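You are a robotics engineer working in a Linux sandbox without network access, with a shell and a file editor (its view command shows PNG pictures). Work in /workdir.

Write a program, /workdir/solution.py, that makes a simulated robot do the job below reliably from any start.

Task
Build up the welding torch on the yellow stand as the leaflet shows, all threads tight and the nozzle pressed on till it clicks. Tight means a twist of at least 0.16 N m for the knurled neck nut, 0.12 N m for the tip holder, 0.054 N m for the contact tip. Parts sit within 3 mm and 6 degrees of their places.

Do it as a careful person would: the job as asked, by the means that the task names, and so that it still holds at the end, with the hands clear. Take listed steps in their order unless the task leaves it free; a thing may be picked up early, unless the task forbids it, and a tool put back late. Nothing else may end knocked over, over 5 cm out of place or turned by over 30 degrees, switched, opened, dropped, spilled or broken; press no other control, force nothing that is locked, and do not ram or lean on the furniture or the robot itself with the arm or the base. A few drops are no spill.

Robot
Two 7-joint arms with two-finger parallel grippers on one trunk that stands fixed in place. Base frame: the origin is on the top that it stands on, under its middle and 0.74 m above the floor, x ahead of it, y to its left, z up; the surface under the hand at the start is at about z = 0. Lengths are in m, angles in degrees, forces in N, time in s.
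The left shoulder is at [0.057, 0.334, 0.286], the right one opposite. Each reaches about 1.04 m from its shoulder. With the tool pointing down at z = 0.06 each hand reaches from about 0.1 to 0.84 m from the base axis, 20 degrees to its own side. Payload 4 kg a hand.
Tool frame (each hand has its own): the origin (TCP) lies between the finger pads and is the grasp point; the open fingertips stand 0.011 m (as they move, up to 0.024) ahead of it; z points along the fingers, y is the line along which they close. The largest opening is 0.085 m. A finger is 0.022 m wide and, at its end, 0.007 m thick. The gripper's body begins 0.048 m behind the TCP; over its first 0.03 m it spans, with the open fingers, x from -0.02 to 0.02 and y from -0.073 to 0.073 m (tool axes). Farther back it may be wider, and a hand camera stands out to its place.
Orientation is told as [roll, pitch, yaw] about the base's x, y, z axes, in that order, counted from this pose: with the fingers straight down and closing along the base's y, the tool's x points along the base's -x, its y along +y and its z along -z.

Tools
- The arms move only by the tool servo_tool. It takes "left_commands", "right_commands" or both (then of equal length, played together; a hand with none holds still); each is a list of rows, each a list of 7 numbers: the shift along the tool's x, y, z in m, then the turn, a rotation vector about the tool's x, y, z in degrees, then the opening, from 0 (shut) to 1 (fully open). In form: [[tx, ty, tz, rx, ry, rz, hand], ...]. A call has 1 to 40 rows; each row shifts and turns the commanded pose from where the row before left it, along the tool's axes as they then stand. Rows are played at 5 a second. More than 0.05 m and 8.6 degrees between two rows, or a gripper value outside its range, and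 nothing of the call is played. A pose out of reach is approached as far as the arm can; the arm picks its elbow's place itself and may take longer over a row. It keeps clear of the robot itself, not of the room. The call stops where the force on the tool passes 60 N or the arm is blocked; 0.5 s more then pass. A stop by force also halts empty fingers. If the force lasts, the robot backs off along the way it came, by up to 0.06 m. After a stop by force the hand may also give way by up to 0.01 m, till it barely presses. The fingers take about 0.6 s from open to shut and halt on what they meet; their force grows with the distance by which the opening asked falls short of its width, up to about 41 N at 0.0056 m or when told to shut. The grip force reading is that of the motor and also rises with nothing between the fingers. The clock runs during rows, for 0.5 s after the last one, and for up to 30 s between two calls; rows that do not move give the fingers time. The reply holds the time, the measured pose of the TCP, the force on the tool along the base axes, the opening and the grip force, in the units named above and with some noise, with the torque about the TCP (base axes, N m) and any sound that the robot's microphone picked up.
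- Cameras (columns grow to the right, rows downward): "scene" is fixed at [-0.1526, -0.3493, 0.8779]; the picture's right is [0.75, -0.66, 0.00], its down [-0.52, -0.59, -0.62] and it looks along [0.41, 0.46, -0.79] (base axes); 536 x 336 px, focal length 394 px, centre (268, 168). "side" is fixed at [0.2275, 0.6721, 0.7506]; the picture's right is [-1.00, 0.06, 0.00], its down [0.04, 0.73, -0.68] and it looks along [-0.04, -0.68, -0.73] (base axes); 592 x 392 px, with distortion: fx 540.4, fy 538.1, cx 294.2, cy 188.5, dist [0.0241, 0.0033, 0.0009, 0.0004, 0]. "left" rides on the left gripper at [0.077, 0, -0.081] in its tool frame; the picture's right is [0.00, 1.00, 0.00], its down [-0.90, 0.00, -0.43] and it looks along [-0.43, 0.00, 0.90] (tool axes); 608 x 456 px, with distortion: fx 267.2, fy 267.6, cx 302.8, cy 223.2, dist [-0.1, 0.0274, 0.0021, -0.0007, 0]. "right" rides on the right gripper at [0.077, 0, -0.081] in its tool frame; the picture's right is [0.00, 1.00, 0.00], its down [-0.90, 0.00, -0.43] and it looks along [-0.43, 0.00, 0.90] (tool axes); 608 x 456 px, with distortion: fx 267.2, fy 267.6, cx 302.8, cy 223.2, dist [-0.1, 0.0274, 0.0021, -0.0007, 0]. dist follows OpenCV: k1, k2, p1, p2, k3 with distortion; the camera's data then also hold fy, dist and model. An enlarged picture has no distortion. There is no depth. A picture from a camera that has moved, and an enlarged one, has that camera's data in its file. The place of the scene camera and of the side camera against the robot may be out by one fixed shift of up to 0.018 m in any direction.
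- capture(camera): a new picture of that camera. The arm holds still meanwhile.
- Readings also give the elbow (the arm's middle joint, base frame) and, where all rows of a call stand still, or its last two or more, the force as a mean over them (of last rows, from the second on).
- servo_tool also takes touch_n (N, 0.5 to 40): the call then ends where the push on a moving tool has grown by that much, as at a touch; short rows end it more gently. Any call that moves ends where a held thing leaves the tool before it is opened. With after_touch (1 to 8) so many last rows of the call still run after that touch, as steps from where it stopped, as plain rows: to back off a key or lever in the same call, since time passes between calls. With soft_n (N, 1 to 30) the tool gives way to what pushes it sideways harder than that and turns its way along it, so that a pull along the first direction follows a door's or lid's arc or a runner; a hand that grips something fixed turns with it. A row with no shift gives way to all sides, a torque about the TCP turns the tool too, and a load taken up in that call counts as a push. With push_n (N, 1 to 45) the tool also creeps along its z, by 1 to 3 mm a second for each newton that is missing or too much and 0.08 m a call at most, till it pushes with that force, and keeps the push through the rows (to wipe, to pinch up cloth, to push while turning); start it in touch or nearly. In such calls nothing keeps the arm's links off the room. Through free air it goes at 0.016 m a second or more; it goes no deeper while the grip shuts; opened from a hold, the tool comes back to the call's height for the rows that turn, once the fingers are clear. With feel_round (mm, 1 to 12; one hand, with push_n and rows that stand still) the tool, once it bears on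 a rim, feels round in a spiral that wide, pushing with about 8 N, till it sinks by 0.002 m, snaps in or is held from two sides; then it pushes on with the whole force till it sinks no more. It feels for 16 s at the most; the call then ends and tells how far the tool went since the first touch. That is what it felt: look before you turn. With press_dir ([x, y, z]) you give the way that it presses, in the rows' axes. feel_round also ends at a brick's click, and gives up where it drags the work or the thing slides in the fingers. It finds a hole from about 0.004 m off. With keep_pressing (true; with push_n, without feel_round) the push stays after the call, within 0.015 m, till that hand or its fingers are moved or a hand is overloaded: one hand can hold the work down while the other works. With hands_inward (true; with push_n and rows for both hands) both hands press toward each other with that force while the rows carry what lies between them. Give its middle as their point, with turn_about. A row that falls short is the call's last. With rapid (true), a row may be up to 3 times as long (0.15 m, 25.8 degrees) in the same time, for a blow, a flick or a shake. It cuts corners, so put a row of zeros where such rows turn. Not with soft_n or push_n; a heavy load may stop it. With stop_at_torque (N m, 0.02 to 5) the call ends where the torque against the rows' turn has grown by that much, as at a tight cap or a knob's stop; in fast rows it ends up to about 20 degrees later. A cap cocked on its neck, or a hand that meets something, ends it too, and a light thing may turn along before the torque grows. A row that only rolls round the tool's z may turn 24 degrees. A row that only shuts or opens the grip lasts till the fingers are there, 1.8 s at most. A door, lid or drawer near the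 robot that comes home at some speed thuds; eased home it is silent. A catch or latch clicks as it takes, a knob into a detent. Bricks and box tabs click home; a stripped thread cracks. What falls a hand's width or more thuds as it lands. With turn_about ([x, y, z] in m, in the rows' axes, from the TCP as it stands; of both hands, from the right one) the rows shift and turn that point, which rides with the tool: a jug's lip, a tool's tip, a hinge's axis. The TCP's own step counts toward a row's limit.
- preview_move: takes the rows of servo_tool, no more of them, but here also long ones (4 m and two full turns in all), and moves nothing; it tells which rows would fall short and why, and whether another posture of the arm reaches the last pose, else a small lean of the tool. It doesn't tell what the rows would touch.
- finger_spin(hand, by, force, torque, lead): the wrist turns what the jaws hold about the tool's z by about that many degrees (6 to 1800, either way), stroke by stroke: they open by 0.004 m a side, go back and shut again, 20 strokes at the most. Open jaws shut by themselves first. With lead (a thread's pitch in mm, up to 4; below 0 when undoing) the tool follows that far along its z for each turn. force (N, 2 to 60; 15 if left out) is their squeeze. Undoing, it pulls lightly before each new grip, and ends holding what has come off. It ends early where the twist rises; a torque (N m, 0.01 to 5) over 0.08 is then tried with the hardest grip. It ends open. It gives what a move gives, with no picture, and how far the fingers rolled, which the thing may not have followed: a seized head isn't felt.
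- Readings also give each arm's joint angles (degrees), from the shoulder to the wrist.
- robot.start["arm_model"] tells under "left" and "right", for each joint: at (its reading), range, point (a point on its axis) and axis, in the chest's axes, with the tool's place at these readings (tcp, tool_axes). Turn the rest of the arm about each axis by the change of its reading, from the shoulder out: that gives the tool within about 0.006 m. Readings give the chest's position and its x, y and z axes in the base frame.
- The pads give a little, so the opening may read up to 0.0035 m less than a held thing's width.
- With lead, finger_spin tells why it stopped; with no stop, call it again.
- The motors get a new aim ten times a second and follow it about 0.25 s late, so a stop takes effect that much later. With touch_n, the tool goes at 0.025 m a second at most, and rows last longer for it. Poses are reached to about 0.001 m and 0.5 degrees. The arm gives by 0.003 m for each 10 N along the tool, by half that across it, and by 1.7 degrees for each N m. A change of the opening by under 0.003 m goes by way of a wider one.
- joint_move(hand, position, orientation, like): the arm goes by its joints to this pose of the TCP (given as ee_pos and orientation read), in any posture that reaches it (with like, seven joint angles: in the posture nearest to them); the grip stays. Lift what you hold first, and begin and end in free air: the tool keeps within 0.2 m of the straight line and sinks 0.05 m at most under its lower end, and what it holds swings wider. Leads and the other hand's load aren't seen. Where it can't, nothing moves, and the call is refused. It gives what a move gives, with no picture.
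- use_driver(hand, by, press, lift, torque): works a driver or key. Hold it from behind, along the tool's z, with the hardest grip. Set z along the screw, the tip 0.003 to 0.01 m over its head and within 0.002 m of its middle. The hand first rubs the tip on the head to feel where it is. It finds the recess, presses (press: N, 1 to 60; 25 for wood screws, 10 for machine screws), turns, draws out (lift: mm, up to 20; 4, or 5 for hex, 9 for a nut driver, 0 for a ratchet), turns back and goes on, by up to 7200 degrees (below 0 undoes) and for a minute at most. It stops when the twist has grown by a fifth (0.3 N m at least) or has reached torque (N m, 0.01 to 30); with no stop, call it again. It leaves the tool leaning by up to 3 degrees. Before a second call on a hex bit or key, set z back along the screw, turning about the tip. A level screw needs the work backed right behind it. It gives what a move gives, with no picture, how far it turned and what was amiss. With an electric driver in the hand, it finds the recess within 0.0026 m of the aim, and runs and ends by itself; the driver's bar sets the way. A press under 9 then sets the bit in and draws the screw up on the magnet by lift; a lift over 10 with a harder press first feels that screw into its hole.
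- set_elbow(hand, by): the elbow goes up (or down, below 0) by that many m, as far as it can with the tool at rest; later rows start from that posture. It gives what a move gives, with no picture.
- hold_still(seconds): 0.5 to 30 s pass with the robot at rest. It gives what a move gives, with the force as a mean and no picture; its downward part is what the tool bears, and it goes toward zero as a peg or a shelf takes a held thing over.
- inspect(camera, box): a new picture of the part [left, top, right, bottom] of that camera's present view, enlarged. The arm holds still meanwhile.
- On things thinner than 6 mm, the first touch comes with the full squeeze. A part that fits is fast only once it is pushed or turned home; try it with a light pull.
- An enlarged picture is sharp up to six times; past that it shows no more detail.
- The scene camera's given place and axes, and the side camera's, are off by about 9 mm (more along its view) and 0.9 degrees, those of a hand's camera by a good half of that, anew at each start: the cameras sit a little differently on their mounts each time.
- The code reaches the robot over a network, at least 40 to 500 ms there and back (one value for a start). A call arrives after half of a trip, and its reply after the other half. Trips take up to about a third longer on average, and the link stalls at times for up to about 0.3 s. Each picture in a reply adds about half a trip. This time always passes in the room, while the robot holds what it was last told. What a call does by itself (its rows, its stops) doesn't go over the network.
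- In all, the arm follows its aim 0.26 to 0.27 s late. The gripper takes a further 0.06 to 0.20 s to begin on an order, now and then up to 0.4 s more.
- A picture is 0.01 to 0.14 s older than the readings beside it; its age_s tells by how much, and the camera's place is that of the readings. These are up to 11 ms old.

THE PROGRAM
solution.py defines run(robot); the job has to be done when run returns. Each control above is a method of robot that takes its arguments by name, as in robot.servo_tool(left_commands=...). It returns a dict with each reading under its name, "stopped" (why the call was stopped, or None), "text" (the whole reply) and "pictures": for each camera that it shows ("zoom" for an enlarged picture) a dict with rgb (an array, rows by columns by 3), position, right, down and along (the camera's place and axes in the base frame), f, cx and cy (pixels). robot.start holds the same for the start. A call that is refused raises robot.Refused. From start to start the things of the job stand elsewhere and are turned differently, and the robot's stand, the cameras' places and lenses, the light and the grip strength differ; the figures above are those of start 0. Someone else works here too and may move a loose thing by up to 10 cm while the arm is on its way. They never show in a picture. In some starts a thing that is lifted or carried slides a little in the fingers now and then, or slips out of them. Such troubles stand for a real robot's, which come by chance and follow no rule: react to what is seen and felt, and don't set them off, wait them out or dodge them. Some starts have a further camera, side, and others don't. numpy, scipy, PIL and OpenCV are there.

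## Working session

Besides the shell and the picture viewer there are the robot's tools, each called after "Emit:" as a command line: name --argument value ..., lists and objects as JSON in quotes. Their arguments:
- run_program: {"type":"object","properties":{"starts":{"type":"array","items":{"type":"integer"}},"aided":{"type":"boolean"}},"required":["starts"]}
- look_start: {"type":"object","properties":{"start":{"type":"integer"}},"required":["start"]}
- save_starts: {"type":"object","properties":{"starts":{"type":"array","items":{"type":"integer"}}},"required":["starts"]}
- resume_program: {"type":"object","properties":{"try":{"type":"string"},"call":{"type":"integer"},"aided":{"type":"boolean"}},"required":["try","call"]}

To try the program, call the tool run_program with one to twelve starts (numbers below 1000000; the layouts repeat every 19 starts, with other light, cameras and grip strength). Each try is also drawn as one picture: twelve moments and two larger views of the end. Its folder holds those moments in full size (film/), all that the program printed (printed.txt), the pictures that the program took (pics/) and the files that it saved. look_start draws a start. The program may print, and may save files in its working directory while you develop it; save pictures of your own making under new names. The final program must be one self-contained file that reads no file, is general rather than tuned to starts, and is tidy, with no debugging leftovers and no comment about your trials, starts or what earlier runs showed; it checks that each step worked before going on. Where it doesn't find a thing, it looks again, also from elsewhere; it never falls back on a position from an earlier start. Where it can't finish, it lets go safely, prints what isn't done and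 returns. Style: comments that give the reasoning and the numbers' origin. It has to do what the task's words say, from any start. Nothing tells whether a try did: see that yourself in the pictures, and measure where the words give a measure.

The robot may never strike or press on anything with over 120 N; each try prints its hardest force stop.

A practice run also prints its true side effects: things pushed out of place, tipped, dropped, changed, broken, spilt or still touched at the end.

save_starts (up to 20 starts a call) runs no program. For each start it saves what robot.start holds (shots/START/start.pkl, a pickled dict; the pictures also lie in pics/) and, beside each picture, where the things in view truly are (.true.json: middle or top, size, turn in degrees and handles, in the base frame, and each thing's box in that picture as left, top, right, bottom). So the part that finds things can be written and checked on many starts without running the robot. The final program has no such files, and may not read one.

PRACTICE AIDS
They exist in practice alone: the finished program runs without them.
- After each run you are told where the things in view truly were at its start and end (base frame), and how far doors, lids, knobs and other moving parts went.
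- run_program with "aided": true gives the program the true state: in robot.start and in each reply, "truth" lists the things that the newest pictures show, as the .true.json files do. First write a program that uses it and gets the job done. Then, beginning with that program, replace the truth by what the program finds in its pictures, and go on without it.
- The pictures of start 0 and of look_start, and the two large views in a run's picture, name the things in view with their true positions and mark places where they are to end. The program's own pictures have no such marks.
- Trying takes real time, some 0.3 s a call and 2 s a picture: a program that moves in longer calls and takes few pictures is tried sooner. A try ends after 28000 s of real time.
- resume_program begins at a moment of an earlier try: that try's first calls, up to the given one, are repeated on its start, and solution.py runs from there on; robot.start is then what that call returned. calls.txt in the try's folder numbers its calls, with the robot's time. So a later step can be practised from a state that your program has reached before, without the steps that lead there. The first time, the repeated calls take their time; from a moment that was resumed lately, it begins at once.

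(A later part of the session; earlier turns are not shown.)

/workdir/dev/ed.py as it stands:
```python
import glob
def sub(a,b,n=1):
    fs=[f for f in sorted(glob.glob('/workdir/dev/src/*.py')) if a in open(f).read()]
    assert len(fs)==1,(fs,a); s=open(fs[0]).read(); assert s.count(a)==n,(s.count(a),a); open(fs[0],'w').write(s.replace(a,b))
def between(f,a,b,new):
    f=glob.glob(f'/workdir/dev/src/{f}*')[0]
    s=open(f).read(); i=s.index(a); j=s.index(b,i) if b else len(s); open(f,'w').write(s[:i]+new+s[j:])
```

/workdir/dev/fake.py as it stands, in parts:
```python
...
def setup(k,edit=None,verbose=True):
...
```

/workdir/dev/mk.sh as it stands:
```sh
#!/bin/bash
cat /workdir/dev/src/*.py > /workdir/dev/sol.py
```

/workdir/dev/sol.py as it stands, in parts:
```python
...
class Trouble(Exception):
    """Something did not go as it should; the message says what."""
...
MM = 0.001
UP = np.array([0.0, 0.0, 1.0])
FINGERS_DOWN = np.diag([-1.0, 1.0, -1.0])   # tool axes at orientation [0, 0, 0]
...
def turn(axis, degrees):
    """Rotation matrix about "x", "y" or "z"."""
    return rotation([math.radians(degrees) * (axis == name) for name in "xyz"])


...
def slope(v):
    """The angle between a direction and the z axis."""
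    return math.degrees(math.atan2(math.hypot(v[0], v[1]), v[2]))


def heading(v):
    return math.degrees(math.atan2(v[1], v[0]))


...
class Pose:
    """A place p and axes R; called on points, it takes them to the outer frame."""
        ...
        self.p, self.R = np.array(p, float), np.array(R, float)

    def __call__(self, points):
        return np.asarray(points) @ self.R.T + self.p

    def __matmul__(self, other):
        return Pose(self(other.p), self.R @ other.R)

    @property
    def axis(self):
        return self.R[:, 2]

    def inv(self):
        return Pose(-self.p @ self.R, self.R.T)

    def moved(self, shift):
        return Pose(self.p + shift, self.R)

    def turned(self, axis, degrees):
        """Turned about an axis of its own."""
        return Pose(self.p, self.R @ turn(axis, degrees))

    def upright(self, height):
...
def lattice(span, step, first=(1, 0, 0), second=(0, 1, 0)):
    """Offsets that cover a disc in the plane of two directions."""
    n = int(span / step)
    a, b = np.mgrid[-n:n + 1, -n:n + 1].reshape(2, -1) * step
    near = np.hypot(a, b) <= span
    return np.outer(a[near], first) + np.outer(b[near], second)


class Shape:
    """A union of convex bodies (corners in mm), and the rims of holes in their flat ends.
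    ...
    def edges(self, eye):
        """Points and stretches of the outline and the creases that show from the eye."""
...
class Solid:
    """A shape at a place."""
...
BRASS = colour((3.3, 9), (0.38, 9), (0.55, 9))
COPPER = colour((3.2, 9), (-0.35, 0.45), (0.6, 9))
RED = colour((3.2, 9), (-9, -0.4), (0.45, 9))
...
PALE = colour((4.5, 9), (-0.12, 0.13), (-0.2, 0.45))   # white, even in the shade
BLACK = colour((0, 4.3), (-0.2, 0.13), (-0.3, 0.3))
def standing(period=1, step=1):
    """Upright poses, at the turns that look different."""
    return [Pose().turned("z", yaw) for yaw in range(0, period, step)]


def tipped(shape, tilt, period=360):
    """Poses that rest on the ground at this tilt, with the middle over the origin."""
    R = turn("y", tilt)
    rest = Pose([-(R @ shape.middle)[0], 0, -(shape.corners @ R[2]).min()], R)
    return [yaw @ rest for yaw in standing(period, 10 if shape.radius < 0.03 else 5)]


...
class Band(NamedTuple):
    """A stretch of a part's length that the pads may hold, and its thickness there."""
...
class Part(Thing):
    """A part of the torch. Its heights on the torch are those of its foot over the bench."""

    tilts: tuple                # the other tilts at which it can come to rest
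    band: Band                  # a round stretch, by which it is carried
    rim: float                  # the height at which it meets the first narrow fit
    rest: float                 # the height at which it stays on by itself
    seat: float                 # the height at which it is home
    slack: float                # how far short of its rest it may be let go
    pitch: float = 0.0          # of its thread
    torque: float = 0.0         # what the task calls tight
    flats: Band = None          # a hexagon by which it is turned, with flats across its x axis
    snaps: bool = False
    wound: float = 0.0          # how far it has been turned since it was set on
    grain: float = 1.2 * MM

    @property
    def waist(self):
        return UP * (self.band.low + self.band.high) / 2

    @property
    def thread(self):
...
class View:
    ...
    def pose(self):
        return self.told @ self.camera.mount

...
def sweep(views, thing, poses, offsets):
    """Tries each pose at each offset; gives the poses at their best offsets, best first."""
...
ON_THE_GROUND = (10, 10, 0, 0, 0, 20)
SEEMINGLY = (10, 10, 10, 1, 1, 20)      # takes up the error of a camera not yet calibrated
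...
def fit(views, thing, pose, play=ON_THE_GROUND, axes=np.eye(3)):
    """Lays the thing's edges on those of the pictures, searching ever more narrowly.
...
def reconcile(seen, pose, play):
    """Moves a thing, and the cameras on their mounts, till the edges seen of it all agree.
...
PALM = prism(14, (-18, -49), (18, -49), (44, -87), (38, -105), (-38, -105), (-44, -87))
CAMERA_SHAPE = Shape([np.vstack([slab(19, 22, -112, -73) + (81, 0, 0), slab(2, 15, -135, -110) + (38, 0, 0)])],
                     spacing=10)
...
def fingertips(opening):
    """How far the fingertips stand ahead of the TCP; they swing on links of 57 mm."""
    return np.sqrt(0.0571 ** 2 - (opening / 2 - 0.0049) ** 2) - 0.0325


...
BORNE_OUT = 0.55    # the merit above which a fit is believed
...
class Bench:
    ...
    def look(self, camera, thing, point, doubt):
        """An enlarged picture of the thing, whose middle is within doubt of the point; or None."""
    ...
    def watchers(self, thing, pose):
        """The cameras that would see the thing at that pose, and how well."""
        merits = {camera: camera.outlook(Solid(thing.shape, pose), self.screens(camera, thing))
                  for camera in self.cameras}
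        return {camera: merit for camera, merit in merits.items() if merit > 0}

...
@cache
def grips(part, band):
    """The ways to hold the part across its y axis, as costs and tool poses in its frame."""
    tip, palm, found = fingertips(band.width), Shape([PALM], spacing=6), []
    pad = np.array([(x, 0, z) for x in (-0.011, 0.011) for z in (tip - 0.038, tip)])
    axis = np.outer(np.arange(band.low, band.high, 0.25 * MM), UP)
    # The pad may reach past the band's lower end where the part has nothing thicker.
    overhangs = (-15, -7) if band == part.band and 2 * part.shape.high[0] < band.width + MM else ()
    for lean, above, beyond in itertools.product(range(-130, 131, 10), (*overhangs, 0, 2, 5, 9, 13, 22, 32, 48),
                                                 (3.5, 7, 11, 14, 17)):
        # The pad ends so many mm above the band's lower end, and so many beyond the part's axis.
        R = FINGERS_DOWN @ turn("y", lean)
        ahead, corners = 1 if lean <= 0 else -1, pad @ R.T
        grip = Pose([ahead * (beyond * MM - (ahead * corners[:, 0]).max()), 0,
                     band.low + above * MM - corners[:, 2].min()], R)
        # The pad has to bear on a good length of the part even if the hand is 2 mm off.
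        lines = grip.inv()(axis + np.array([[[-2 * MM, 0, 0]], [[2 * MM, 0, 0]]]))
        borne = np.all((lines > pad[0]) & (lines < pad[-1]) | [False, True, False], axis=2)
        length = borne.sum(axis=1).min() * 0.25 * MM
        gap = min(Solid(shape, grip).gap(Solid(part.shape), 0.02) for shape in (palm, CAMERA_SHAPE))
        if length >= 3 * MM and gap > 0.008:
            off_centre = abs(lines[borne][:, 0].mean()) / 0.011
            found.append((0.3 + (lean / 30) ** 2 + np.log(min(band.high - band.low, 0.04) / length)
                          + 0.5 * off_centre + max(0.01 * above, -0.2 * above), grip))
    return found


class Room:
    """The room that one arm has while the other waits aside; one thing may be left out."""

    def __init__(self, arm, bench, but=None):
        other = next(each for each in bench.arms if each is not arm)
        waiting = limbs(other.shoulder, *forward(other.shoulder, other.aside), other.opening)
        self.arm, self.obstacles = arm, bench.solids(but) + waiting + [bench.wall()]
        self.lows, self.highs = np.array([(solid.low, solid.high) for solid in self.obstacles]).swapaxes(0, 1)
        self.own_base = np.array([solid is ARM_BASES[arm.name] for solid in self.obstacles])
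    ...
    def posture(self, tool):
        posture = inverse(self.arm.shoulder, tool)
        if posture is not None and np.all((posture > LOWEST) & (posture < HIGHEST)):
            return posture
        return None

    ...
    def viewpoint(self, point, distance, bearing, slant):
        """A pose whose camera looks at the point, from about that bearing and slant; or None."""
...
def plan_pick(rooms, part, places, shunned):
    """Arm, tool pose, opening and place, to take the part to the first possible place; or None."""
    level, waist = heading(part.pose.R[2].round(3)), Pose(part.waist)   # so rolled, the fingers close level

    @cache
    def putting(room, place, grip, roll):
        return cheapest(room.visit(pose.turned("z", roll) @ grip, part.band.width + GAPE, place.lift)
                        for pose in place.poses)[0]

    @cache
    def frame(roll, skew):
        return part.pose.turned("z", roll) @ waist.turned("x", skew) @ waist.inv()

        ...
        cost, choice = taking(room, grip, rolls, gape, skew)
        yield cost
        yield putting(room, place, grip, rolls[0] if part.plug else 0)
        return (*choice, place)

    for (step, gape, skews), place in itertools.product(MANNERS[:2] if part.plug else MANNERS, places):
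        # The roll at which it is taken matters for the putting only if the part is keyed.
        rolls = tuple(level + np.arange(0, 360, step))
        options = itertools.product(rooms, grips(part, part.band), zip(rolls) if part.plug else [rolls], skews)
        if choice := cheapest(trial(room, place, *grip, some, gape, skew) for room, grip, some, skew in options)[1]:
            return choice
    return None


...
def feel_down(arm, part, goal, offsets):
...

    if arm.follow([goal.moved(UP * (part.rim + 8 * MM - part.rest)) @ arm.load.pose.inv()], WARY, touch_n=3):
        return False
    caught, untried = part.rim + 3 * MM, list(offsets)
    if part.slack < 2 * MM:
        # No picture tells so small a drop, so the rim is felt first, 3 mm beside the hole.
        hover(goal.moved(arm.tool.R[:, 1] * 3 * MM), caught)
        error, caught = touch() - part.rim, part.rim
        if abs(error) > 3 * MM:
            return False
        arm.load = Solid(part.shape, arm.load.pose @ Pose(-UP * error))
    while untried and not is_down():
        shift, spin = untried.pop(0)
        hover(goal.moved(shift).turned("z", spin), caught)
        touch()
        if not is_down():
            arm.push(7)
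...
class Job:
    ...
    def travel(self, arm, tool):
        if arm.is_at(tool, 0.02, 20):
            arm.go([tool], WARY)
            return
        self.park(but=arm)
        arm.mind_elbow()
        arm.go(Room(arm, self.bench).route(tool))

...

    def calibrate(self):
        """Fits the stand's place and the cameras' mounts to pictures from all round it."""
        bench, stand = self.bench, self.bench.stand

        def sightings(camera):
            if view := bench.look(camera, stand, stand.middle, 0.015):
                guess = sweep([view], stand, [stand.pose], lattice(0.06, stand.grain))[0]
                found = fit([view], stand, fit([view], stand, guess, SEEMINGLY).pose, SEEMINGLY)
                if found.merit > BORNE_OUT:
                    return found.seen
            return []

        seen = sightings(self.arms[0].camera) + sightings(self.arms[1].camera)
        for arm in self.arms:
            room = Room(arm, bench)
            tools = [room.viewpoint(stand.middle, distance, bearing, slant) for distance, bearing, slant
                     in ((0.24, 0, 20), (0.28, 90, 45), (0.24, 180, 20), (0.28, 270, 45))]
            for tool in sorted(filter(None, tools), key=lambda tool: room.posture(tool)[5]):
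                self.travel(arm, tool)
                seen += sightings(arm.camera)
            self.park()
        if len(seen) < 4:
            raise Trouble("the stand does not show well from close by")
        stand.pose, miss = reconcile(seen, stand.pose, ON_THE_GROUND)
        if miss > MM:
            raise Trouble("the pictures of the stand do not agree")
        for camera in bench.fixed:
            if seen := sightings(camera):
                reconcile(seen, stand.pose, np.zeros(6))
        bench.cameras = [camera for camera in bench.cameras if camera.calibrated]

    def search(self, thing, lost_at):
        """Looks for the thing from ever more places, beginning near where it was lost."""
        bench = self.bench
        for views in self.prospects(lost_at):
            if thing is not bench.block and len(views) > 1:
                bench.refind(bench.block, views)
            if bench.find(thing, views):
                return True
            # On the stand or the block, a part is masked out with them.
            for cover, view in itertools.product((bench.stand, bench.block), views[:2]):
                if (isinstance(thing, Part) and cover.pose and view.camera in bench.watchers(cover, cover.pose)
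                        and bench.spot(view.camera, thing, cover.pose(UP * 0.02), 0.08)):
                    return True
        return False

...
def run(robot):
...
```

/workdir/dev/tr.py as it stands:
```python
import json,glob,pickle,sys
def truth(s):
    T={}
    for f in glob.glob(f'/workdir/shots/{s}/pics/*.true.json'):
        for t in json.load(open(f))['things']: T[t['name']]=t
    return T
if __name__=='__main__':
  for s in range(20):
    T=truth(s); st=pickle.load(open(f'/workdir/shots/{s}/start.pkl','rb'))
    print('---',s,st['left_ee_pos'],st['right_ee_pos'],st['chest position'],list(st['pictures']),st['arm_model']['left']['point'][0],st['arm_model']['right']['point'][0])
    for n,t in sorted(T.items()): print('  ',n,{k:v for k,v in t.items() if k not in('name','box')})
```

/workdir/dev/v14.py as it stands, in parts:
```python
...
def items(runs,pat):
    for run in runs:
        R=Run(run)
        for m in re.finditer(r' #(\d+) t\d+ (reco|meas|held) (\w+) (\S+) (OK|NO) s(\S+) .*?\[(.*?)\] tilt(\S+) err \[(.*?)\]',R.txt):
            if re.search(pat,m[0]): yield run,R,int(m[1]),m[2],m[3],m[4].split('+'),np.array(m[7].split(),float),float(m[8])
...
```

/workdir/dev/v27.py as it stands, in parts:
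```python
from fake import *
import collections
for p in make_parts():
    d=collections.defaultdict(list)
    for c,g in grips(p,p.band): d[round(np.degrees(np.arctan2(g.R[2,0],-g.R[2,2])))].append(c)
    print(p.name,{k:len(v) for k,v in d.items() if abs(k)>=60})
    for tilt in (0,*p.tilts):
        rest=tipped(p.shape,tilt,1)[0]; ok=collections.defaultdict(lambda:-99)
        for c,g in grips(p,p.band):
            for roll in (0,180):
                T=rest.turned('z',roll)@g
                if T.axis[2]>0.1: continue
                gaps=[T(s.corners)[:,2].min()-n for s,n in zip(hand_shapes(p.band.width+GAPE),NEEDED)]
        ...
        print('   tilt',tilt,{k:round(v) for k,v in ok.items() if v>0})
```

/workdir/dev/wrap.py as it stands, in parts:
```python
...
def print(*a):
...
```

View /workdir/dev/m.png

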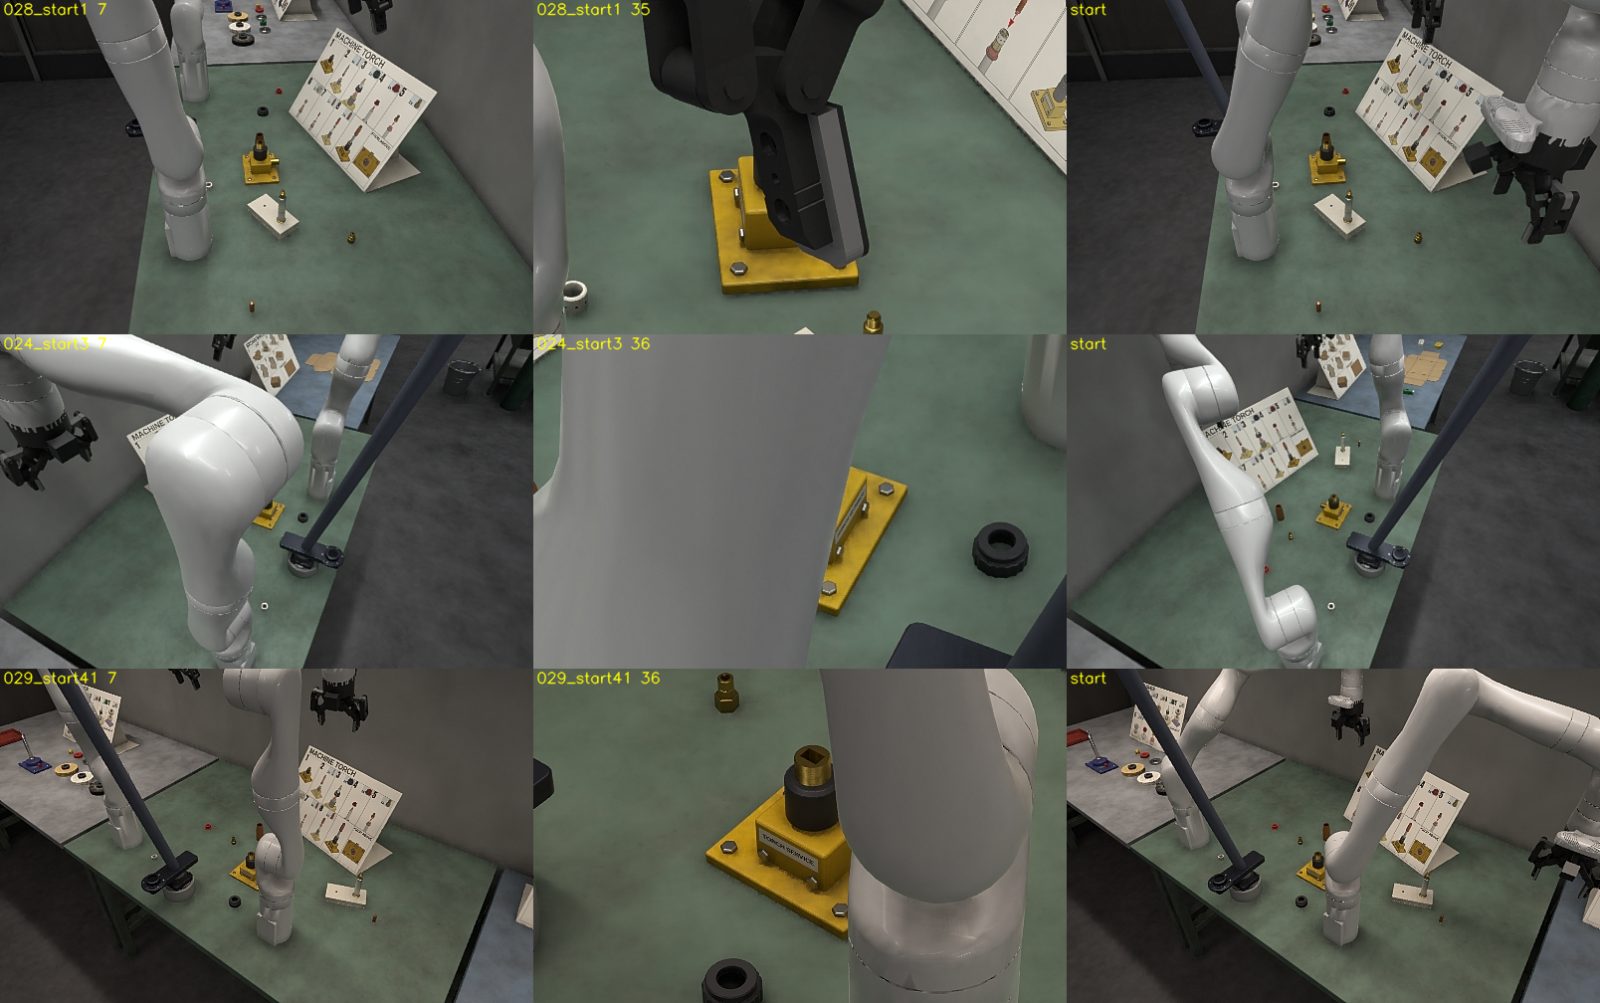

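```bash
cd /workdir/dev; export OMP_NUM_THREADS=1 OPENBLAS_NUM_THREADS=1; cat > e1.py <<'E'
from ed import *
between('80','    def calibrate(self):','    def search(self','''    def calibrate(self):
        """Fits the stand's place and the cameras' mounts to pictures from all round it."""
        bench, stand = self.bench, self.bench.stand
        near, far, freest = [], {}, dict.fromkeys(bench.fixed, 0)

        def take_pictures(arm):
            near.append(bench.look(arm.camera, stand, stand.middle, 0.015))
            # The arms get in a fixed camera's way, so its freest view of the stand is kept.
            for camera, merit in bench.watchers(stand, stand.pose).items():
                if merit > 1.05 * freest.get(camera, np.inf):
                    far[camera], freest[camera] = bench.look(camera, stand, stand.middle, 0.025), merit

        def sightings(view, share):
            guess = sweep([view], stand, [stand.pose], lattice(0.06, stand.grain))[0]
            found = fit([view], stand, fit([view], stand, guess, SEEMINGLY).pose, SEEMINGLY)
            return found.seen if found.merit > BORNE_OUT and found.share > share else []

        for arm in self.arms:
            take_pictures(arm)
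        for arm in self.arms:
            room = Room(arm, bench)
            tools = [room.viewpoint(stand.middle, distance, bearing, slant) for distance, bearing, slant
                     in ((0.24, 0, 20), (0.28, 90, 45), (0.24, 180, 20), (0.28, 270, 45))]
            for tool in sorted(filter(None, tools), key=lambda tool: room.posture(tool)[5]):
                self.travel(arm, tool)
                take_pictures(arm)
        seen = [edges for view in near if view for edges in sightings(view, 0)]
        if len(seen) < 4:
            raise Trouble("the stand does not show well from close by")
        stand.pose, miss = reconcile(seen, stand.pose, ON_THE_GROUND)
        if miss > MM:
            raise Trouble("the pictures of the stand do not agree")
        # One picture has to show most of the stand, and each round finds more of its true edges.
        for view in 3 * list(far.values()):
            if seen := sightings(view, 0.55):
                reconcile(seen, stand.pose, np.zeros(6))
        bench.cameras = [camera for camera in bench.cameras if camera.calibrated]

''')
sub("if abs(error) > 3 * MM:","if abs(error) > 6 * MM:")
E
python e1.py; ./mk.sh; python v27.py
```

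```text
torch neck {-130: 36, -120: 38, -110: 40, -100: 40, -90: 40, -80: 40, -70: 39, -60: 39, 60: 39, 70: 39, 80: 40, 90: 40, 100: 40, 110: 40, 120: 38, 130: 36}
   tilt 0 {-70: 15, -60: 37, -50: 59, -40: 69, -30: 69, -20: 69, -10: 69, 0: 69, 10: 69, 20: 69, 30: 69, 40: 69, 50: 69, 60: 69, 70: 60, 80: 40, 90: 20}
   tilt 92 {-130: 6, -120: 6, -110: 6, -100: 6, -90: 6, -80: 6, -70: 6, -60: 6, -50: 6, -40: 6, -30: 6, 50: 6, 60: 6, 70: 6, 80: 6, 90: 6, 100: 6, 110: 6, 120: 6, 130: 6}
knurled neck nut {-130: 7, -120: 8, -110: 11, -100: 20, -90: 30, -80: 22, -70: 19, -60: 17, 60: 17, 70: 19, 80: 22, 90: 30, 100: 20, 110: 11, 120: 8, 130: 7}
   tilt 0 {-40: 7, -30: 7, -20: 7, -10: 7, 0: 11, 10: 7, 20: 7, 30: 7, 40: 7, 50: 7, 60: 7}
   tilt 90 {-130: 15, -120: 15, -110: 15, -100: 15, -90: 15, -80: 15, -70: 15, -60: 15, -50: 15, -40: 15, -30: 15, -20: 4, 40: 4, 50: 15, 60: 15, 70: 15, 80: 15, 90: 15, 100: 15, 110: 15, 120: 15, 130: 15}
   tilt 180 {}
insulator {-100: 5, -90: 15, -80: 9, -70: 5, -60: 5, 60: 5, 70: 5, 80: 9, 90: 15, 100: 5}
   tilt 0 {-40: 5, -30: 5, -20: 5, -10: 6, 0: 9, 10: 6, 20: 5, 30: 5, 40: 5, 50: 5, 60: 5}
   tilt 106 {-100: 1, -90: 3, 90: 3, 100: 1}
   tilt 180 {}
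tip holder {-110: 4, -100: 12, -90: 20, -80: 13, -70: 11, -60: 9, 60: 9, 70: 11, 80: 13, 90: 20, 100: 12, 110: 4}
   tilt 0 {-50: 9, -40: 18, -30: 18, -20: 18, -10: 18, 0: 22, 10: 18, 20: 18, 30: 18, 40: 18, 50: 18, 60: 18, 70: 9}
   tilt 97 {-100: 2, -90: 1, 90: 1, 100: 2}
   tilt 180 {}
gas diffuser {-130: 6, -120: 8, -110: 10, -100: 18, -90: 25, -80: 22, -70: 17, -60: 16, 60: 16, 70: 17, 80: 22, 90: 25, 100: 18, 110: 10, 120: 8, 130: 6}
   tilt 0 {-40: 6, -30: 6, -20: 6, -10: 6, 0: 6, 10: 6, 20: 6, 30: 6, 40: 6, 50: 6, 60: 6}
   tilt 90 {-130: 2, -120: 5, -110: 5, -100: 5, -90: 5, -80: 5, -70: 5, -60: 5, -50: 5, -40: 5, -30: 5, 50: 5, 60: 5, 70: 5, 80: 5, 90: 5, 100: 5, 110: 5, 120: 5, 130: 2}
contact tip {-130: 11, -120: 14, -110: 20, -100: 26, -90: 35, -80: 28, -70: 25, -60: 24, 60: 24, 70: 25, 80: 28, 90: 35, 100: 26, 110: 20, 120: 14, 130: 11}
   tilt 0 {-50: 7, -40: 16, -30: 16, -20: 16, -10: 16, 0: 20, 10: 16, 20: 16, 30: 16, 40: 16, 50: 16, 60: 16, 70: 7}
   tilt 90 {-130: 0, -120: 0, -110: 1, -100: 1, -90: 1, -80: 1, -70: 1, -60: 0, -50: 0, -40: 0, -30: 0, 50: 0, 60: 0, 70: 1, 80: 1, 90: 1, 100: 1, 110: 1, 120: 0, 130: 0}
gas nozzle {-130: 37, -120: 38, -110: 39, -100: 43, -90: 45, -80: 44, -70: 42, -60: 42, 60: 42, 70: 42, 80: 44, 90: 45, 100: 43, 110: 39, 120: 38, 130: 37}
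   tilt 0 {-60: 2, -50: 25, -40: 36, -30: 36, -20: 36, -10: 36, 0: 36, 10: 36, 20: 36, 30: 36, 40: 36, 50: 35, 60: 35, 70: 26, 80: 5}
   tilt 90 {-130: 9, -120: 9, -110: 9, -100: 10, -90: 10, -80: 10, -70: 9, -60: 9, -50: 9, -40: 9, -30: 9, 50: 9, 60: 9, 70: 9, 80: 10, 90: 10, 100: 10, 110: 9, 120: 9, 130: 9}
   tilt 180 {-130: 36, -120: 39, -110: 34, -100: 19, -90: 6, 120: 6, 130: 26}
```

```bash
cd /workdir/dev; export OMP_NUM_THREADS=1 OPENBLAS_NUM_THREADS=1; cat fake.py; grep -n "\.band\b" src/*.py | wc -l
```

```text
"""Kinematic stand-in for the robot with perfect vision: tests plans and logic."""
import sys,time
from u import *
import sol
from sol import *
from tr import truth
STANDS=json.load(open('/workdir/dev/stands.json'))
def rpy(R): return Rotation.from_matrix(R@FINGERS_DOWN).as_euler('xyz',degrees=True)
class Fake:
    class Refused(Exception): pass
    def __init__(s,k,edit=None):
        s.start=st=pickle.load(open(f'/workdir/shots/{k}/start.pkl','rb')); s.t=0; s.calls=0;s.pics=0
        T={**truth(k+19),**truth(k)}; p,y=STANDS[str(k)]
        s.parts={p.name:p for p in make_parts()}
        s.true={'stand':Pose(p).turned('z',y)}
        for n,t in T.items():
            c=np.array(t['centre'])
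            if t['tilt']>45: s.true[n]=Pose(c*(1,1,0)).turned('z',{9:122,10:60}[k])@tipped(s.parts[n].shape,90)[0]
            else: s.true[n]=Pose([*c[:2],t['foot_top_z'][0]]).turned('z',t['yaw'])
        if 'nylon block' not in s.true:
            N=s.true['torch neck']; s.true['nylon block']=min((N@Pose((d,0,-0.01)) for d in(-.03,.03)),key=lambda P:norm(P.p-p))
        if edit: edit(s)
        s.tool={n:Pose(st[n+'_ee_pos'],FINGERS_DOWN) for n in('left','right')}; s.w={'left':.085,'right':.085}; s.held={}; s.turn={}
    def reply(s,stopped=None,**k):
        r={'stopped':stopped,**k}; s.calls+=1
        for n,T in s.tool.items():
            q=inverse(SHOULDERS[n],T); assert q is not None,'out of reach'
            r|={n+'_wrist_force':[0,0,0],n+'_torque':[0,0,s.tq(n)],n+'_ee_pos':T.p,n+'_orientation':rpy(T.R),n+'_width':s.w[n],n+'_elbow':forward(SHOULDERS[n],q)[0]}
        return r
    def tq(s,n):
        if n not in s.held or not s.held[n][2]: return 0
        m=s.held[n][0]; return max(0,s.turn.get(m,0)-s.parts[m].thread)*0.02
    def hold_still(s,seconds): s.t+=seconds; return s.reply()
    def joint_move(s,hand,position,orientation,like):
        s.tool[hand]=Pose(position,Rotation.from_euler('xyz',orientation,degrees=True).as_matrix()@FINGERS_DOWN); s.t+=3; return s.reply()
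    def servo_tool(s,left_commands=None,right_commands=None,touch_n=None,stop_at_torque=None,**kw):
        n='left' if left_commands else 'right'; s.t+=0.8; S=s.true['stand'].p
        for row in left_commands or right_commands:
            row=np.array(row); assert norm(row[:3])<=0.05 and norm(row[3:6])<=8.6 and 0<=row[6]<=1
            s.t+=0.2; old=s.tool[n]; T=s.tool[n]=old@Pose(row[:3],rotation(np.radians(row[3:6]))); w=row[6]*.085
            if abs(w-s.w[n])>0.001 and not (w==0 and n in s.held): s.t+=0.6
            if w>0:
                s.w[n]=w; s.held.pop(n,None)
                if touch_n and touch_n>15 and T.p[2]<0.268: s.true['gas nozzle']=Pose(S+UP*0.175); return s.reply('touch',heard='snap')
            elif n not in s.held:
                s.w[n]=0
                d={m:Solid(p.shape,s.true[m]).distance(T([[x,0,z] for x in np.linspace(-.011,.011,12) for z in (0,0.01,0.018,0.022)])).min() for m,p in s.parts.items()}
                c=[m for m in d if d[m]<-0.001]
                if c: m=c[-1]; s.held[n]=(m,T.inv()@s.true[m],norm((s.true[m].p-S)[:2])<0.005); s.w[n]=((s.held[n][2] and s.parts[m].flats) or s.parts[m].band).width
            else:
                m,L,on=s.held[n]; P=s.true[m]=T@L; p=s.parts[m]
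                if on:
                    s.turn[m]=s.turn.get(m,0)-np.degrees(rotvec(T.R@old.R.T)[2])
                    if stop_at_torque and s.turn[m]>(p.rest-p.seat)/p.pitch*360: return s.reply('torque')
                elif touch_n and T.p[2]<old.p[2]:
                    under=(p.rest if norm((P.p-S)[:2])<0.0015 else p.rim)-P.p[2] if norm((P.p-S)[:2])<0.005 else -P(p.shape.corners)[:,2].min()
                    if under>0: s.tool[n]=T.moved(UP*under); s.true[m]=s.tool[n]@L; return s.reply('touch')
        return s.reply()
def setup(k,edit=None,verbose=True):
    F=Fake(k,edit)
    def see(self,thing):
        F.pics+=1; thing.pose=F.true[thing.name]; return True
    Bench.spot=lambda self,c,thing,*a: see(self,thing)
    Bench.find=lambda self,thing,v: see(self,thing)
    def close_ups(self,part,pose,d): n=min(2,len(self.watchers(part,pose))); F.pics+=n; F.looks+=str(n); return [part.__class__ and type("V",(),{"pose":Pose((0,0,1))})]*min(n,1)
    Bench.close_ups=close_ups
    sol.locate=lambda v,part,*a: Fit(F.true[part.name],[1],1,1,1)
    def overlook(self,c): self.outline=np.float32(F.true['stand']([[-.64,-.3,0],[.64,-.3,0],[.64,.55,0],[-.64,.55,0]])[:,:2])
    Bench.overlook=overlook
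    def look(self,c,*a): F.pics+=1; F.looks=getattr(F,'looks','')+c.name[0]; c.calibrated=c.name!='side'; return object()
    Bench.look=look
    sol.sweep=lambda v,t,poses,o:poses
    sol.fit=lambda v,t,p,*a,**k:Fit(p,[1],1,1,1); sol.reconcile=lambda s,p,pl:(p,0)
    return F
def lean(part,tool):
    g=part.pose.inv()@tool; return round(np.degrees(np.arctan2(g.R[2,0],-g.R[2,2])))
_pp,_ps=sol.plan_pick,sol.plan_strokes
def pp(rooms,part,place,*sh):
    t=time.time(); c=_pp(rooms,part,place,*sh); t=time.time()-t
    if len(rooms)>1 or not c: print(f'[{part.name.split()[-1]}',f'{c[0].name[0]} {lean(part,c[1])} z{c[1].p[2]*1e3:.0f}'+' narrow'*bool(c[2]<part.band.width+.009)+' P'*place.index(c[3]) if c else 'NONE',f'{t:.0f}s]',end=' '); return c
def ps(rooms,part,lift):
    t=time.time(); c=_ps(rooms,part,lift); t=time.time()-t
    print(f'<{c[0].name[0]} {lean(part,c[1])} arc {c[2]} {t:.0f}s>' if c else '<NONE>',end=' '); return c
sol.plan_pick,sol.plan_strokes=pp,ps
sol.print=lambda *a: None if a[0].endswith(('is on.','N m.')) else print('\n  ',*a,end=' ')
if __name__=='__main__':
    sol.ATTEMPTS=3
    for k in map(int,sys.argv[1:]):
        F=setup(k); t=time.time(); print('##',k,end=' '); sol.run(F); print(F.looks,f'sim {F.t:.0f} calls {F.calls} pics {F.pics} cpu {time.time()-t:.0f}',flush=True)
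13
```

```bash
cd /workdir/dev; export OMP_NUM_THREADS=1 OPENBLAS_NUM_THREADS=1; cat > e2.py <<'E'
from ed import *
sub('''    band: Band                  # a round stretch, by which it is carried
''','''    shank: Band                 # a round stretch, by which it is carried
''')
sub('''    snaps: bool = False
    wound''','''    flange: Band = None
    snaps: bool = False
    upended: bool = False       # whether it was upside down when a hand last came for it
    wound''')
sub('''    @property
    def waist(self):''','''    @property
    def band(self):
        """Where it is held; upside down, a thicker foot is in the way of the shank."""
        return (self.flats or self.flange or self.shank) if self.upended else self.shank

    @property
    def waist(self):''')
between('20','''    return [
        Part("torch neck"''',None,'''    return [
        Part("torch neck", neck, BRASS, standing(), tilts=(92,), grain=2 * MM,
             shank=Band(0.022, 0.087, 0.017), plug=plug,
             rim=0.097, rest=0.083, seat=0.083, slack=0.007),
        Part("knurled neck nut", nut, BLACK, standing(), tilts=(90, 180),
             shank=Band(0.002, 0.012, 0.037), pitch=0.0015, torque=0.16,
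             rim=0.158, rest=0.0925, seat=0.088, slack=0.0025),
        Part("insulator", insulator, RED, standing(), tilts=(106, 180),
             shank=Band(0.004, 0.013, 0.021), flange=Band(0, 0.003, 0.027),
             rim=0.193, rest=0.172, seat=0.172, slack=0.007),
        Part("tip holder", holder, BRASS, standing(60, 15), tilts=(97, 180),
             shank=Band(0.014, 0.027, 0.012), flats=Band(0.002, 0.012, 0.017), pitch=0.00125, torque=0.12,
             rim=0.193, rest=0.191, seat=0.186, slack=0.001),
        Part("gas diffuser", diffuser, PALE, standing(), tilts=(90,),
             shank=Band(0.002, 0.013, 0.019),
             rim=0.214, rest=0.198, seat=0.198, slack=0.007),
        Part("contact tip", tip, COPPER, standing(), tilts=(90,),
             shank=Band(0.008, 0.025, 0.010), pitch=0.001, torque=0.054,
             rim=0.214, rest=0.212, seat=0.208, slack=0.001),
        Part("gas nozzle", nozzle, COPPER, standing(), tilts=(90, 180), grain=2 * MM,
             shank=Band(0.004, 0.045, 0.026), snaps=True,
             rim=0.212, rest=0.186, seat=0.175, slack=0.004),
    ]


''')
between('70','''@cache
def grips''','class Room','''@cache
def grips(part, band, overhang=False, upended=False):
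    """The ways to hold the part across its y axis, as costs and tool poses in its frame.

    With overhang, the pad may reach past the band's lower end.
    """
    tip, palm, found = fingertips(band.width), Shape([PALM], spacing=6), []
    pad = np.array([(x, 0, z) for x in (-0.011, 0.011) for z in (tip - 0.038, tip)])
    axis = np.outer(np.arange(band.low, band.high, 0.25 * MM), UP)
    flip = Pose(UP * (band.low + band.high)).turned("y", 180) if upended else Pose()
    for lean, above, beyond in itertools.product(
            range(-130, 131, 10), (-15, -7) * overhang + (0, 2, 5, 9, 13, 22, 32, 48), (3.5, 7, 11, 14, 17)):
        # The pad ends so many mm above the band's lower end, and so many beyond the part's axis.
        R = FINGERS_DOWN @ turn("y", lean)
        ahead, corners = 1 if lean <= 0 else -1, pad @ R.T
        grip = Pose([ahead * (beyond * MM - (ahead * corners[:, 0]).max()), 0,
                     band.low + above * MM - corners[:, 2].min()], R)
        # The pad has to bear on a good length of the part even if the hand is 2 mm off.
        lines = grip.inv()(axis + np.array([[[-2 * MM, 0, 0]], [[2 * MM, 0, 0]]]))
        borne = np.all((lines > pad[0]) & (lines < pad[-1]) | [False, True, False], axis=2)
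        length = borne.sum(axis=1).min() * 0.25 * MM
        gap = min(Solid(shape, flip @ grip).gap(Solid(part.shape), 0.02) for shape in (palm, CAMERA_SHAPE))
        if length > 2.9 * MM and gap > 0.008:
            off_centre = abs(lines[borne][:, 0].mean()) / 0.011
            found.append((0.3 + (lean / 30) ** 2 + np.log(min(band.high - band.low, 0.04) / length)
                          + 0.5 * off_centre + max(0.01 * above, -0.2 * above), flip @ grip))
    return found


''')
sub('''    level, waist = heading(part.pose.R[2].round(3)), Pose(part.waist)   # so rolled, the fingers close level
''','''    part.upended = slope(part.pose.axis) > 135
    ways = grips(part, part.band, part.band.width + MM > 2 * part.shape.high[0], part.upended)
    level, waist = heading(part.pose.R[2].round(3)), Pose(part.waist)   # so rolled, the fingers close level
''')
sub("itertools.product(rooms, grips(part, part.band), zip(rolls)","itertools.product(rooms, ways, zip(rolls)")
sub("ways = grips(part, part.band, part.band.width + MM > 2 * part.shape.high[0], part.upended)","ways = grips(part, part.band, bool(part.band.width + MM > 2 * part.shape.high[0]), part.upended)")
E
python e2.py; ./mk.sh
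cat > f5.py <<'E'
"""upside-down parts in the kinematic stand-in"""
from fake import *
sol.ATTEMPTS=4
def edit(F):
    for n in ('knurled neck nut','insulator','tip holder','gas nozzle'):
        F.true[n]=Pose(F.true[n].p*(1,1,0))@tipped(F.parts[n].shape,180,1)[0]
for k in map(int,sys.argv[1:]):
    F=setup(k,edit); t=time.time(); print('##',k,end=' '); sol.run(F); print(f'sim {F.t:.0f} calls {F.calls} pics {F.pics} cpu {time.time()-t:.0f}',flush=True)
E
(python f5.py 0 5 > /tmp/a.txt 2>&1 & python f5.py 2 3 > /tmp/b.txt 2>&1; wait); cat /tmp/a.txt /tmp/b.txt
```

```text
## 0 [neck l 10 z80 6s] [nut l 140 z34 P P 8s] [nut r -60 z36 1s] <l -20 arc 285 4s> [insulator r 150 z30 P P 2s] 
   The insulator: the fingers closed to 21 mm, which is not its width. [insulator r 150 z30 P P 2s] 
   The insulator: the fingers closed to 21 mm, which is not its width. [insulator r 150 z30 P P 2s] 
   The insulator: the fingers closed to 21 mm, which is not its width. [insulator r 150 z30 P P 2s] 
   The insulator: the fingers closed to 21 mm, which is not its width. 
   Giving up: the insulator will not go on. Not done: insulator, tip holder, gas diffuser, contact tip, gas nozzle sim 437 calls 123 pics 48 cpu 31
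## 5 [neck r 10 z80 6s] [nut l -130 z30 P P 12s] [nut l -30 z32 1s] <r -40 arc 270 4s> [insulator l -140 z29 P P 4s] 
   The insulator: the fingers closed to 21 mm, which is not its width. [insulator l -140 z29 P P 3s] 
   The insulator: the fingers closed to 21 mm, which is not its width. [insulator l 160 z30 P P 3s] 
   The insulator: the fingers closed to 21 mm, which is not its width. [insulator l -150 z30 P P 3s] 
   The insulator: the fingers closed to 21 mm, which is not its width. 
   Giving up: the insulator will not go on. Not done: insulator, tip holder, gas diffuser, contact tip, gas nozzle sim 448 calls 124 pics 42 cpu 39
## 2 [neck r 10 z80 5s] [nut r 150 z32 P P 6s] [nut r 50 z29 1s] <r -30 arc 270 3s> [insulator r 170 z29 P P 3s] 
   The insulator: the fingers closed to 21 mm, which is not its width. [insulator r 150 z30 P P 3s] 
   The insulator: the fingers closed to 21 mm, which is not its width. [insulator r 160 z30 P P 3s] 
   The insulator: the fingers closed to 21 mm, which is not its width. [insulator l 150 z30 P P 3s] 
   The insulator: the fingers closed to 21 mm, which is not its width. 
   Giving up: the insulator will not go on. Not done: insulator, tip holder, gas diffuser, contact tip, gas nozzle sim 371 calls 111 pics 44 cpu 32
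## 3 [neck r -10 z80 6s] [nut r 150 z32 P P 7s] [nut l 70 z33 0s] <r -30 arc 165 3s> [insulator r 150 z30 P P 2s] 
   The insulator: the fingers closed to 21 mm, which is not its width. [insulator r 150 z30 P P 2s] 
   The insulator: the fingers closed to 21 mm, which is not its width. [insulator r 160 z30 P P 2s] 
   The insulator: the fingers closed to 21 mm, which is not its width. [insulator r 160 z30 P P 2s] 
   The insulator: the fingers closed to 21 mm, which is not its width. 
   Giving up: the insulator will not go on. Not done: insulator, tip holder, gas diffuser, contact tip, gas nozzle sim 426 calls 129 pics 41 cpu 28
```

```bash
cd /workdir/dev; export OMP_NUM_THREADS=1 OPENBLAS_NUM_THREADS=1; sed -i 's/if c: m=c\[-1\]; s.held/if c: m=c[-1]; s.parts[m].upended=slope(s.true[m].axis)>135; s.held/' fake.py
(python f5.py 0 5 > /tmp/a.txt 2>&1 & python f5.py 2 3 > /tmp/b.txt 2>&1; wait); cat /tmp/a.txt /tmp/b.txt; cat v17.py; cat s1.py
```

```text
/workdir/dev/fake.py:58: UserWarning: Gimbal lock detected. Setting third angle to zero since it is not possible to uniquely determine all angles.
  return s.reply()
/workdir/dev/fake.py:57: UserWarning: Gimbal lock detected. Setting third angle to zero since it is not possible to uniquely determine all angles.
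  if under>0: s.tool[n]=T.moved(UP*under); s.true[m]=s.tool[n]@L; return s.reply('touch')
## 0 [neck l 10 z80 7s] [nut l 140 z34 P P 9s] [nut r -60 z36 1s] <l -20 arc 285 4s> [insulator r 150 z30 P P 2s] [insulator l -90 z30 0s] [holder l -140 z35 P P 10s] [holder l -90 z28 1s] <r -10 arc 300 0s> [diffuser r 0 z28 0s] [tip l -20 z45 2s] <r 0 arc 285 0s> [nozzle r -110 z46 21s] 
   The torch is built up. sim 986 calls 275 pics 80 cpu 64
## 5 [neck r 10 z80 6s] [nut l -130 z30 P P 13s] [nut l -30 z32 1s] <r -40 arc 270 4s> [insulator l -140 z29 P P 3s] [insulator l -90 z29 1s] [holder r -110 z35 6s] <r 0 arc 240 1s> [diffuser r -10 z30 3s] [tip r 0 z33 0s] <r 0 arc 270 0s> [nozzle r -110 z63 65s] 
   The torch is built up. sim 923 calls 258 pics 76 cpu 110
/workdir/dev/fake.py:58: UserWarning: Gimbal lock detected. Setting third angle to zero since it is not possible to uniquely determine all angles.
  return s.reply()
/workdir/dev/fake.py:57: UserWarning: Gimbal lock detected. Setting third angle to zero since it is not possible to uniquely determine all angles.
  if under>0: s.tool[n]=T.moved(UP*under); s.true[m]=s.tool[n]@L; return s.reply('touch')
## 2 [neck r 10 z80 6s] [nut r 150 z32 P P 7s] [nut r 50 z29 1s] <r -30 arc 270 3s> [insulator r 170 z29 P P 3s] [insulator r -90 z30 0s] [holder r -110 z35 10s] <r 0 arc 240 1s> [diffuser r 10 z30 1s] [tip r -20 z45 4s] <r 0 arc 270 0s> [nozzle l -110 z54 67s] 
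   The torch is built up. sim 849 calls 244 pics 73 cpu 109
## 3 [neck r -10 z80 6s] [nut r 150 z32 P P 7s] [nut l 70 z33 1s] <r -30 arc 165 4s> [insulator r 150 z30 P P 2s] [insulator r -90 z30 0s] [holder r 160 z43 P P 9s] [holder l 90 z28 0s] <l 0 arc 240 1s> [diffuser r -10 z30 1s] [tip r -10 z34 0s] <r 0 arc 285 0s> [nozzle l -110 z50 36s] 
   The torch is built up. sim 974 calls 281 pics 66 cpu 74
"""neck roll in hand"""
from v14 import *
import os
runs=sorted(os.path.basename(os.path.dirname(p)) for p in glob.glob('/workdir/runs/02[24]*/rec.pkl'))
ims=[];lab=[];D=[]
for run,R,i,kind,name,cams,mid,tilt in items(runs,'(meas|held) neck'):
    R.at(i); part=R.parts[name]; t=R.truth(i,name)
    arm=min(R.arms.values(),key=lambda a:norm(a.tool.p-t['centre']))
    if not arm.holds(part.band) or mid[2]<0.2: continue
    R.place_all(i); part.pose=None; B=R.bench
    true=Pose(mid).turned('z',t['yaw'])@Pose(-part.shape.middle)
    arm.load=Solid(part.shape,arm.tool.inv()@true.turned('z',7))
    views=[R.view(j) for j in range(i-len(cams)+1,i+1)]
    for v in views: v.screens=[s for s in B.screens(v.camera,part) if v.outline([s]).any()]
    B.close_ups=lambda *a:views
    B.measure_held(arm,part); P=arm.tool@arm.load.pose
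    e=wrap(heading(P.R[:,0])-t['yaw'],180)
    print(run,i,cams,f'err {e:.1f}','true',wrap(t['yaw']+2,90),[f"az {wrap(heading(P.inv()(v.pose.p)),180):.0f} el {90-slope(P.inv()(v.pose.p)):.0f} d {norm(P.inv()(v.pose.p)):.2f}" for v in views])
    if abs(e)>2.5 or len(D)==0:
      for v in views[1:]:
        c=v.pixels(P(UP*0.008)); r=int(0.016*v.scale(P.p)); k=max(1,round(150/r))
        im=overlay(v,Edges(v,part.shape,P),k); x,y=np.int32(c*k); ims.append(cv2.resize(im[max(0,y-r*k):y+r*k,max(0,x-r*k):x+r*k],(300,300))); lab.append(f'{run[4:]} {i} {e:.0f}')
    D.append(e)
mont(ims[:24],6,labels=lab)
import sys,pickle,numpy as np
L=pickle.load(open(f'/workdir/runs/{sys.argv[1]}/rec.pkl','rb'))
last={}
for i,(n,k,r) in enumerate(L):
    if isinstance(r,str): continue
    for t in r.get('truth',[]):
        if sys.argv[2] in t['name']:
            c=np.array(t['centre'])
            if t['name'] not in last or np.abs(c-last[t['name']]).max()>0.0025:
                print(i,r['time'],t['name'],c,t['tilt']); last[t['name']]=c
    if r.get('heard'): print(i,r['time'],'heard',r['heard'])
```

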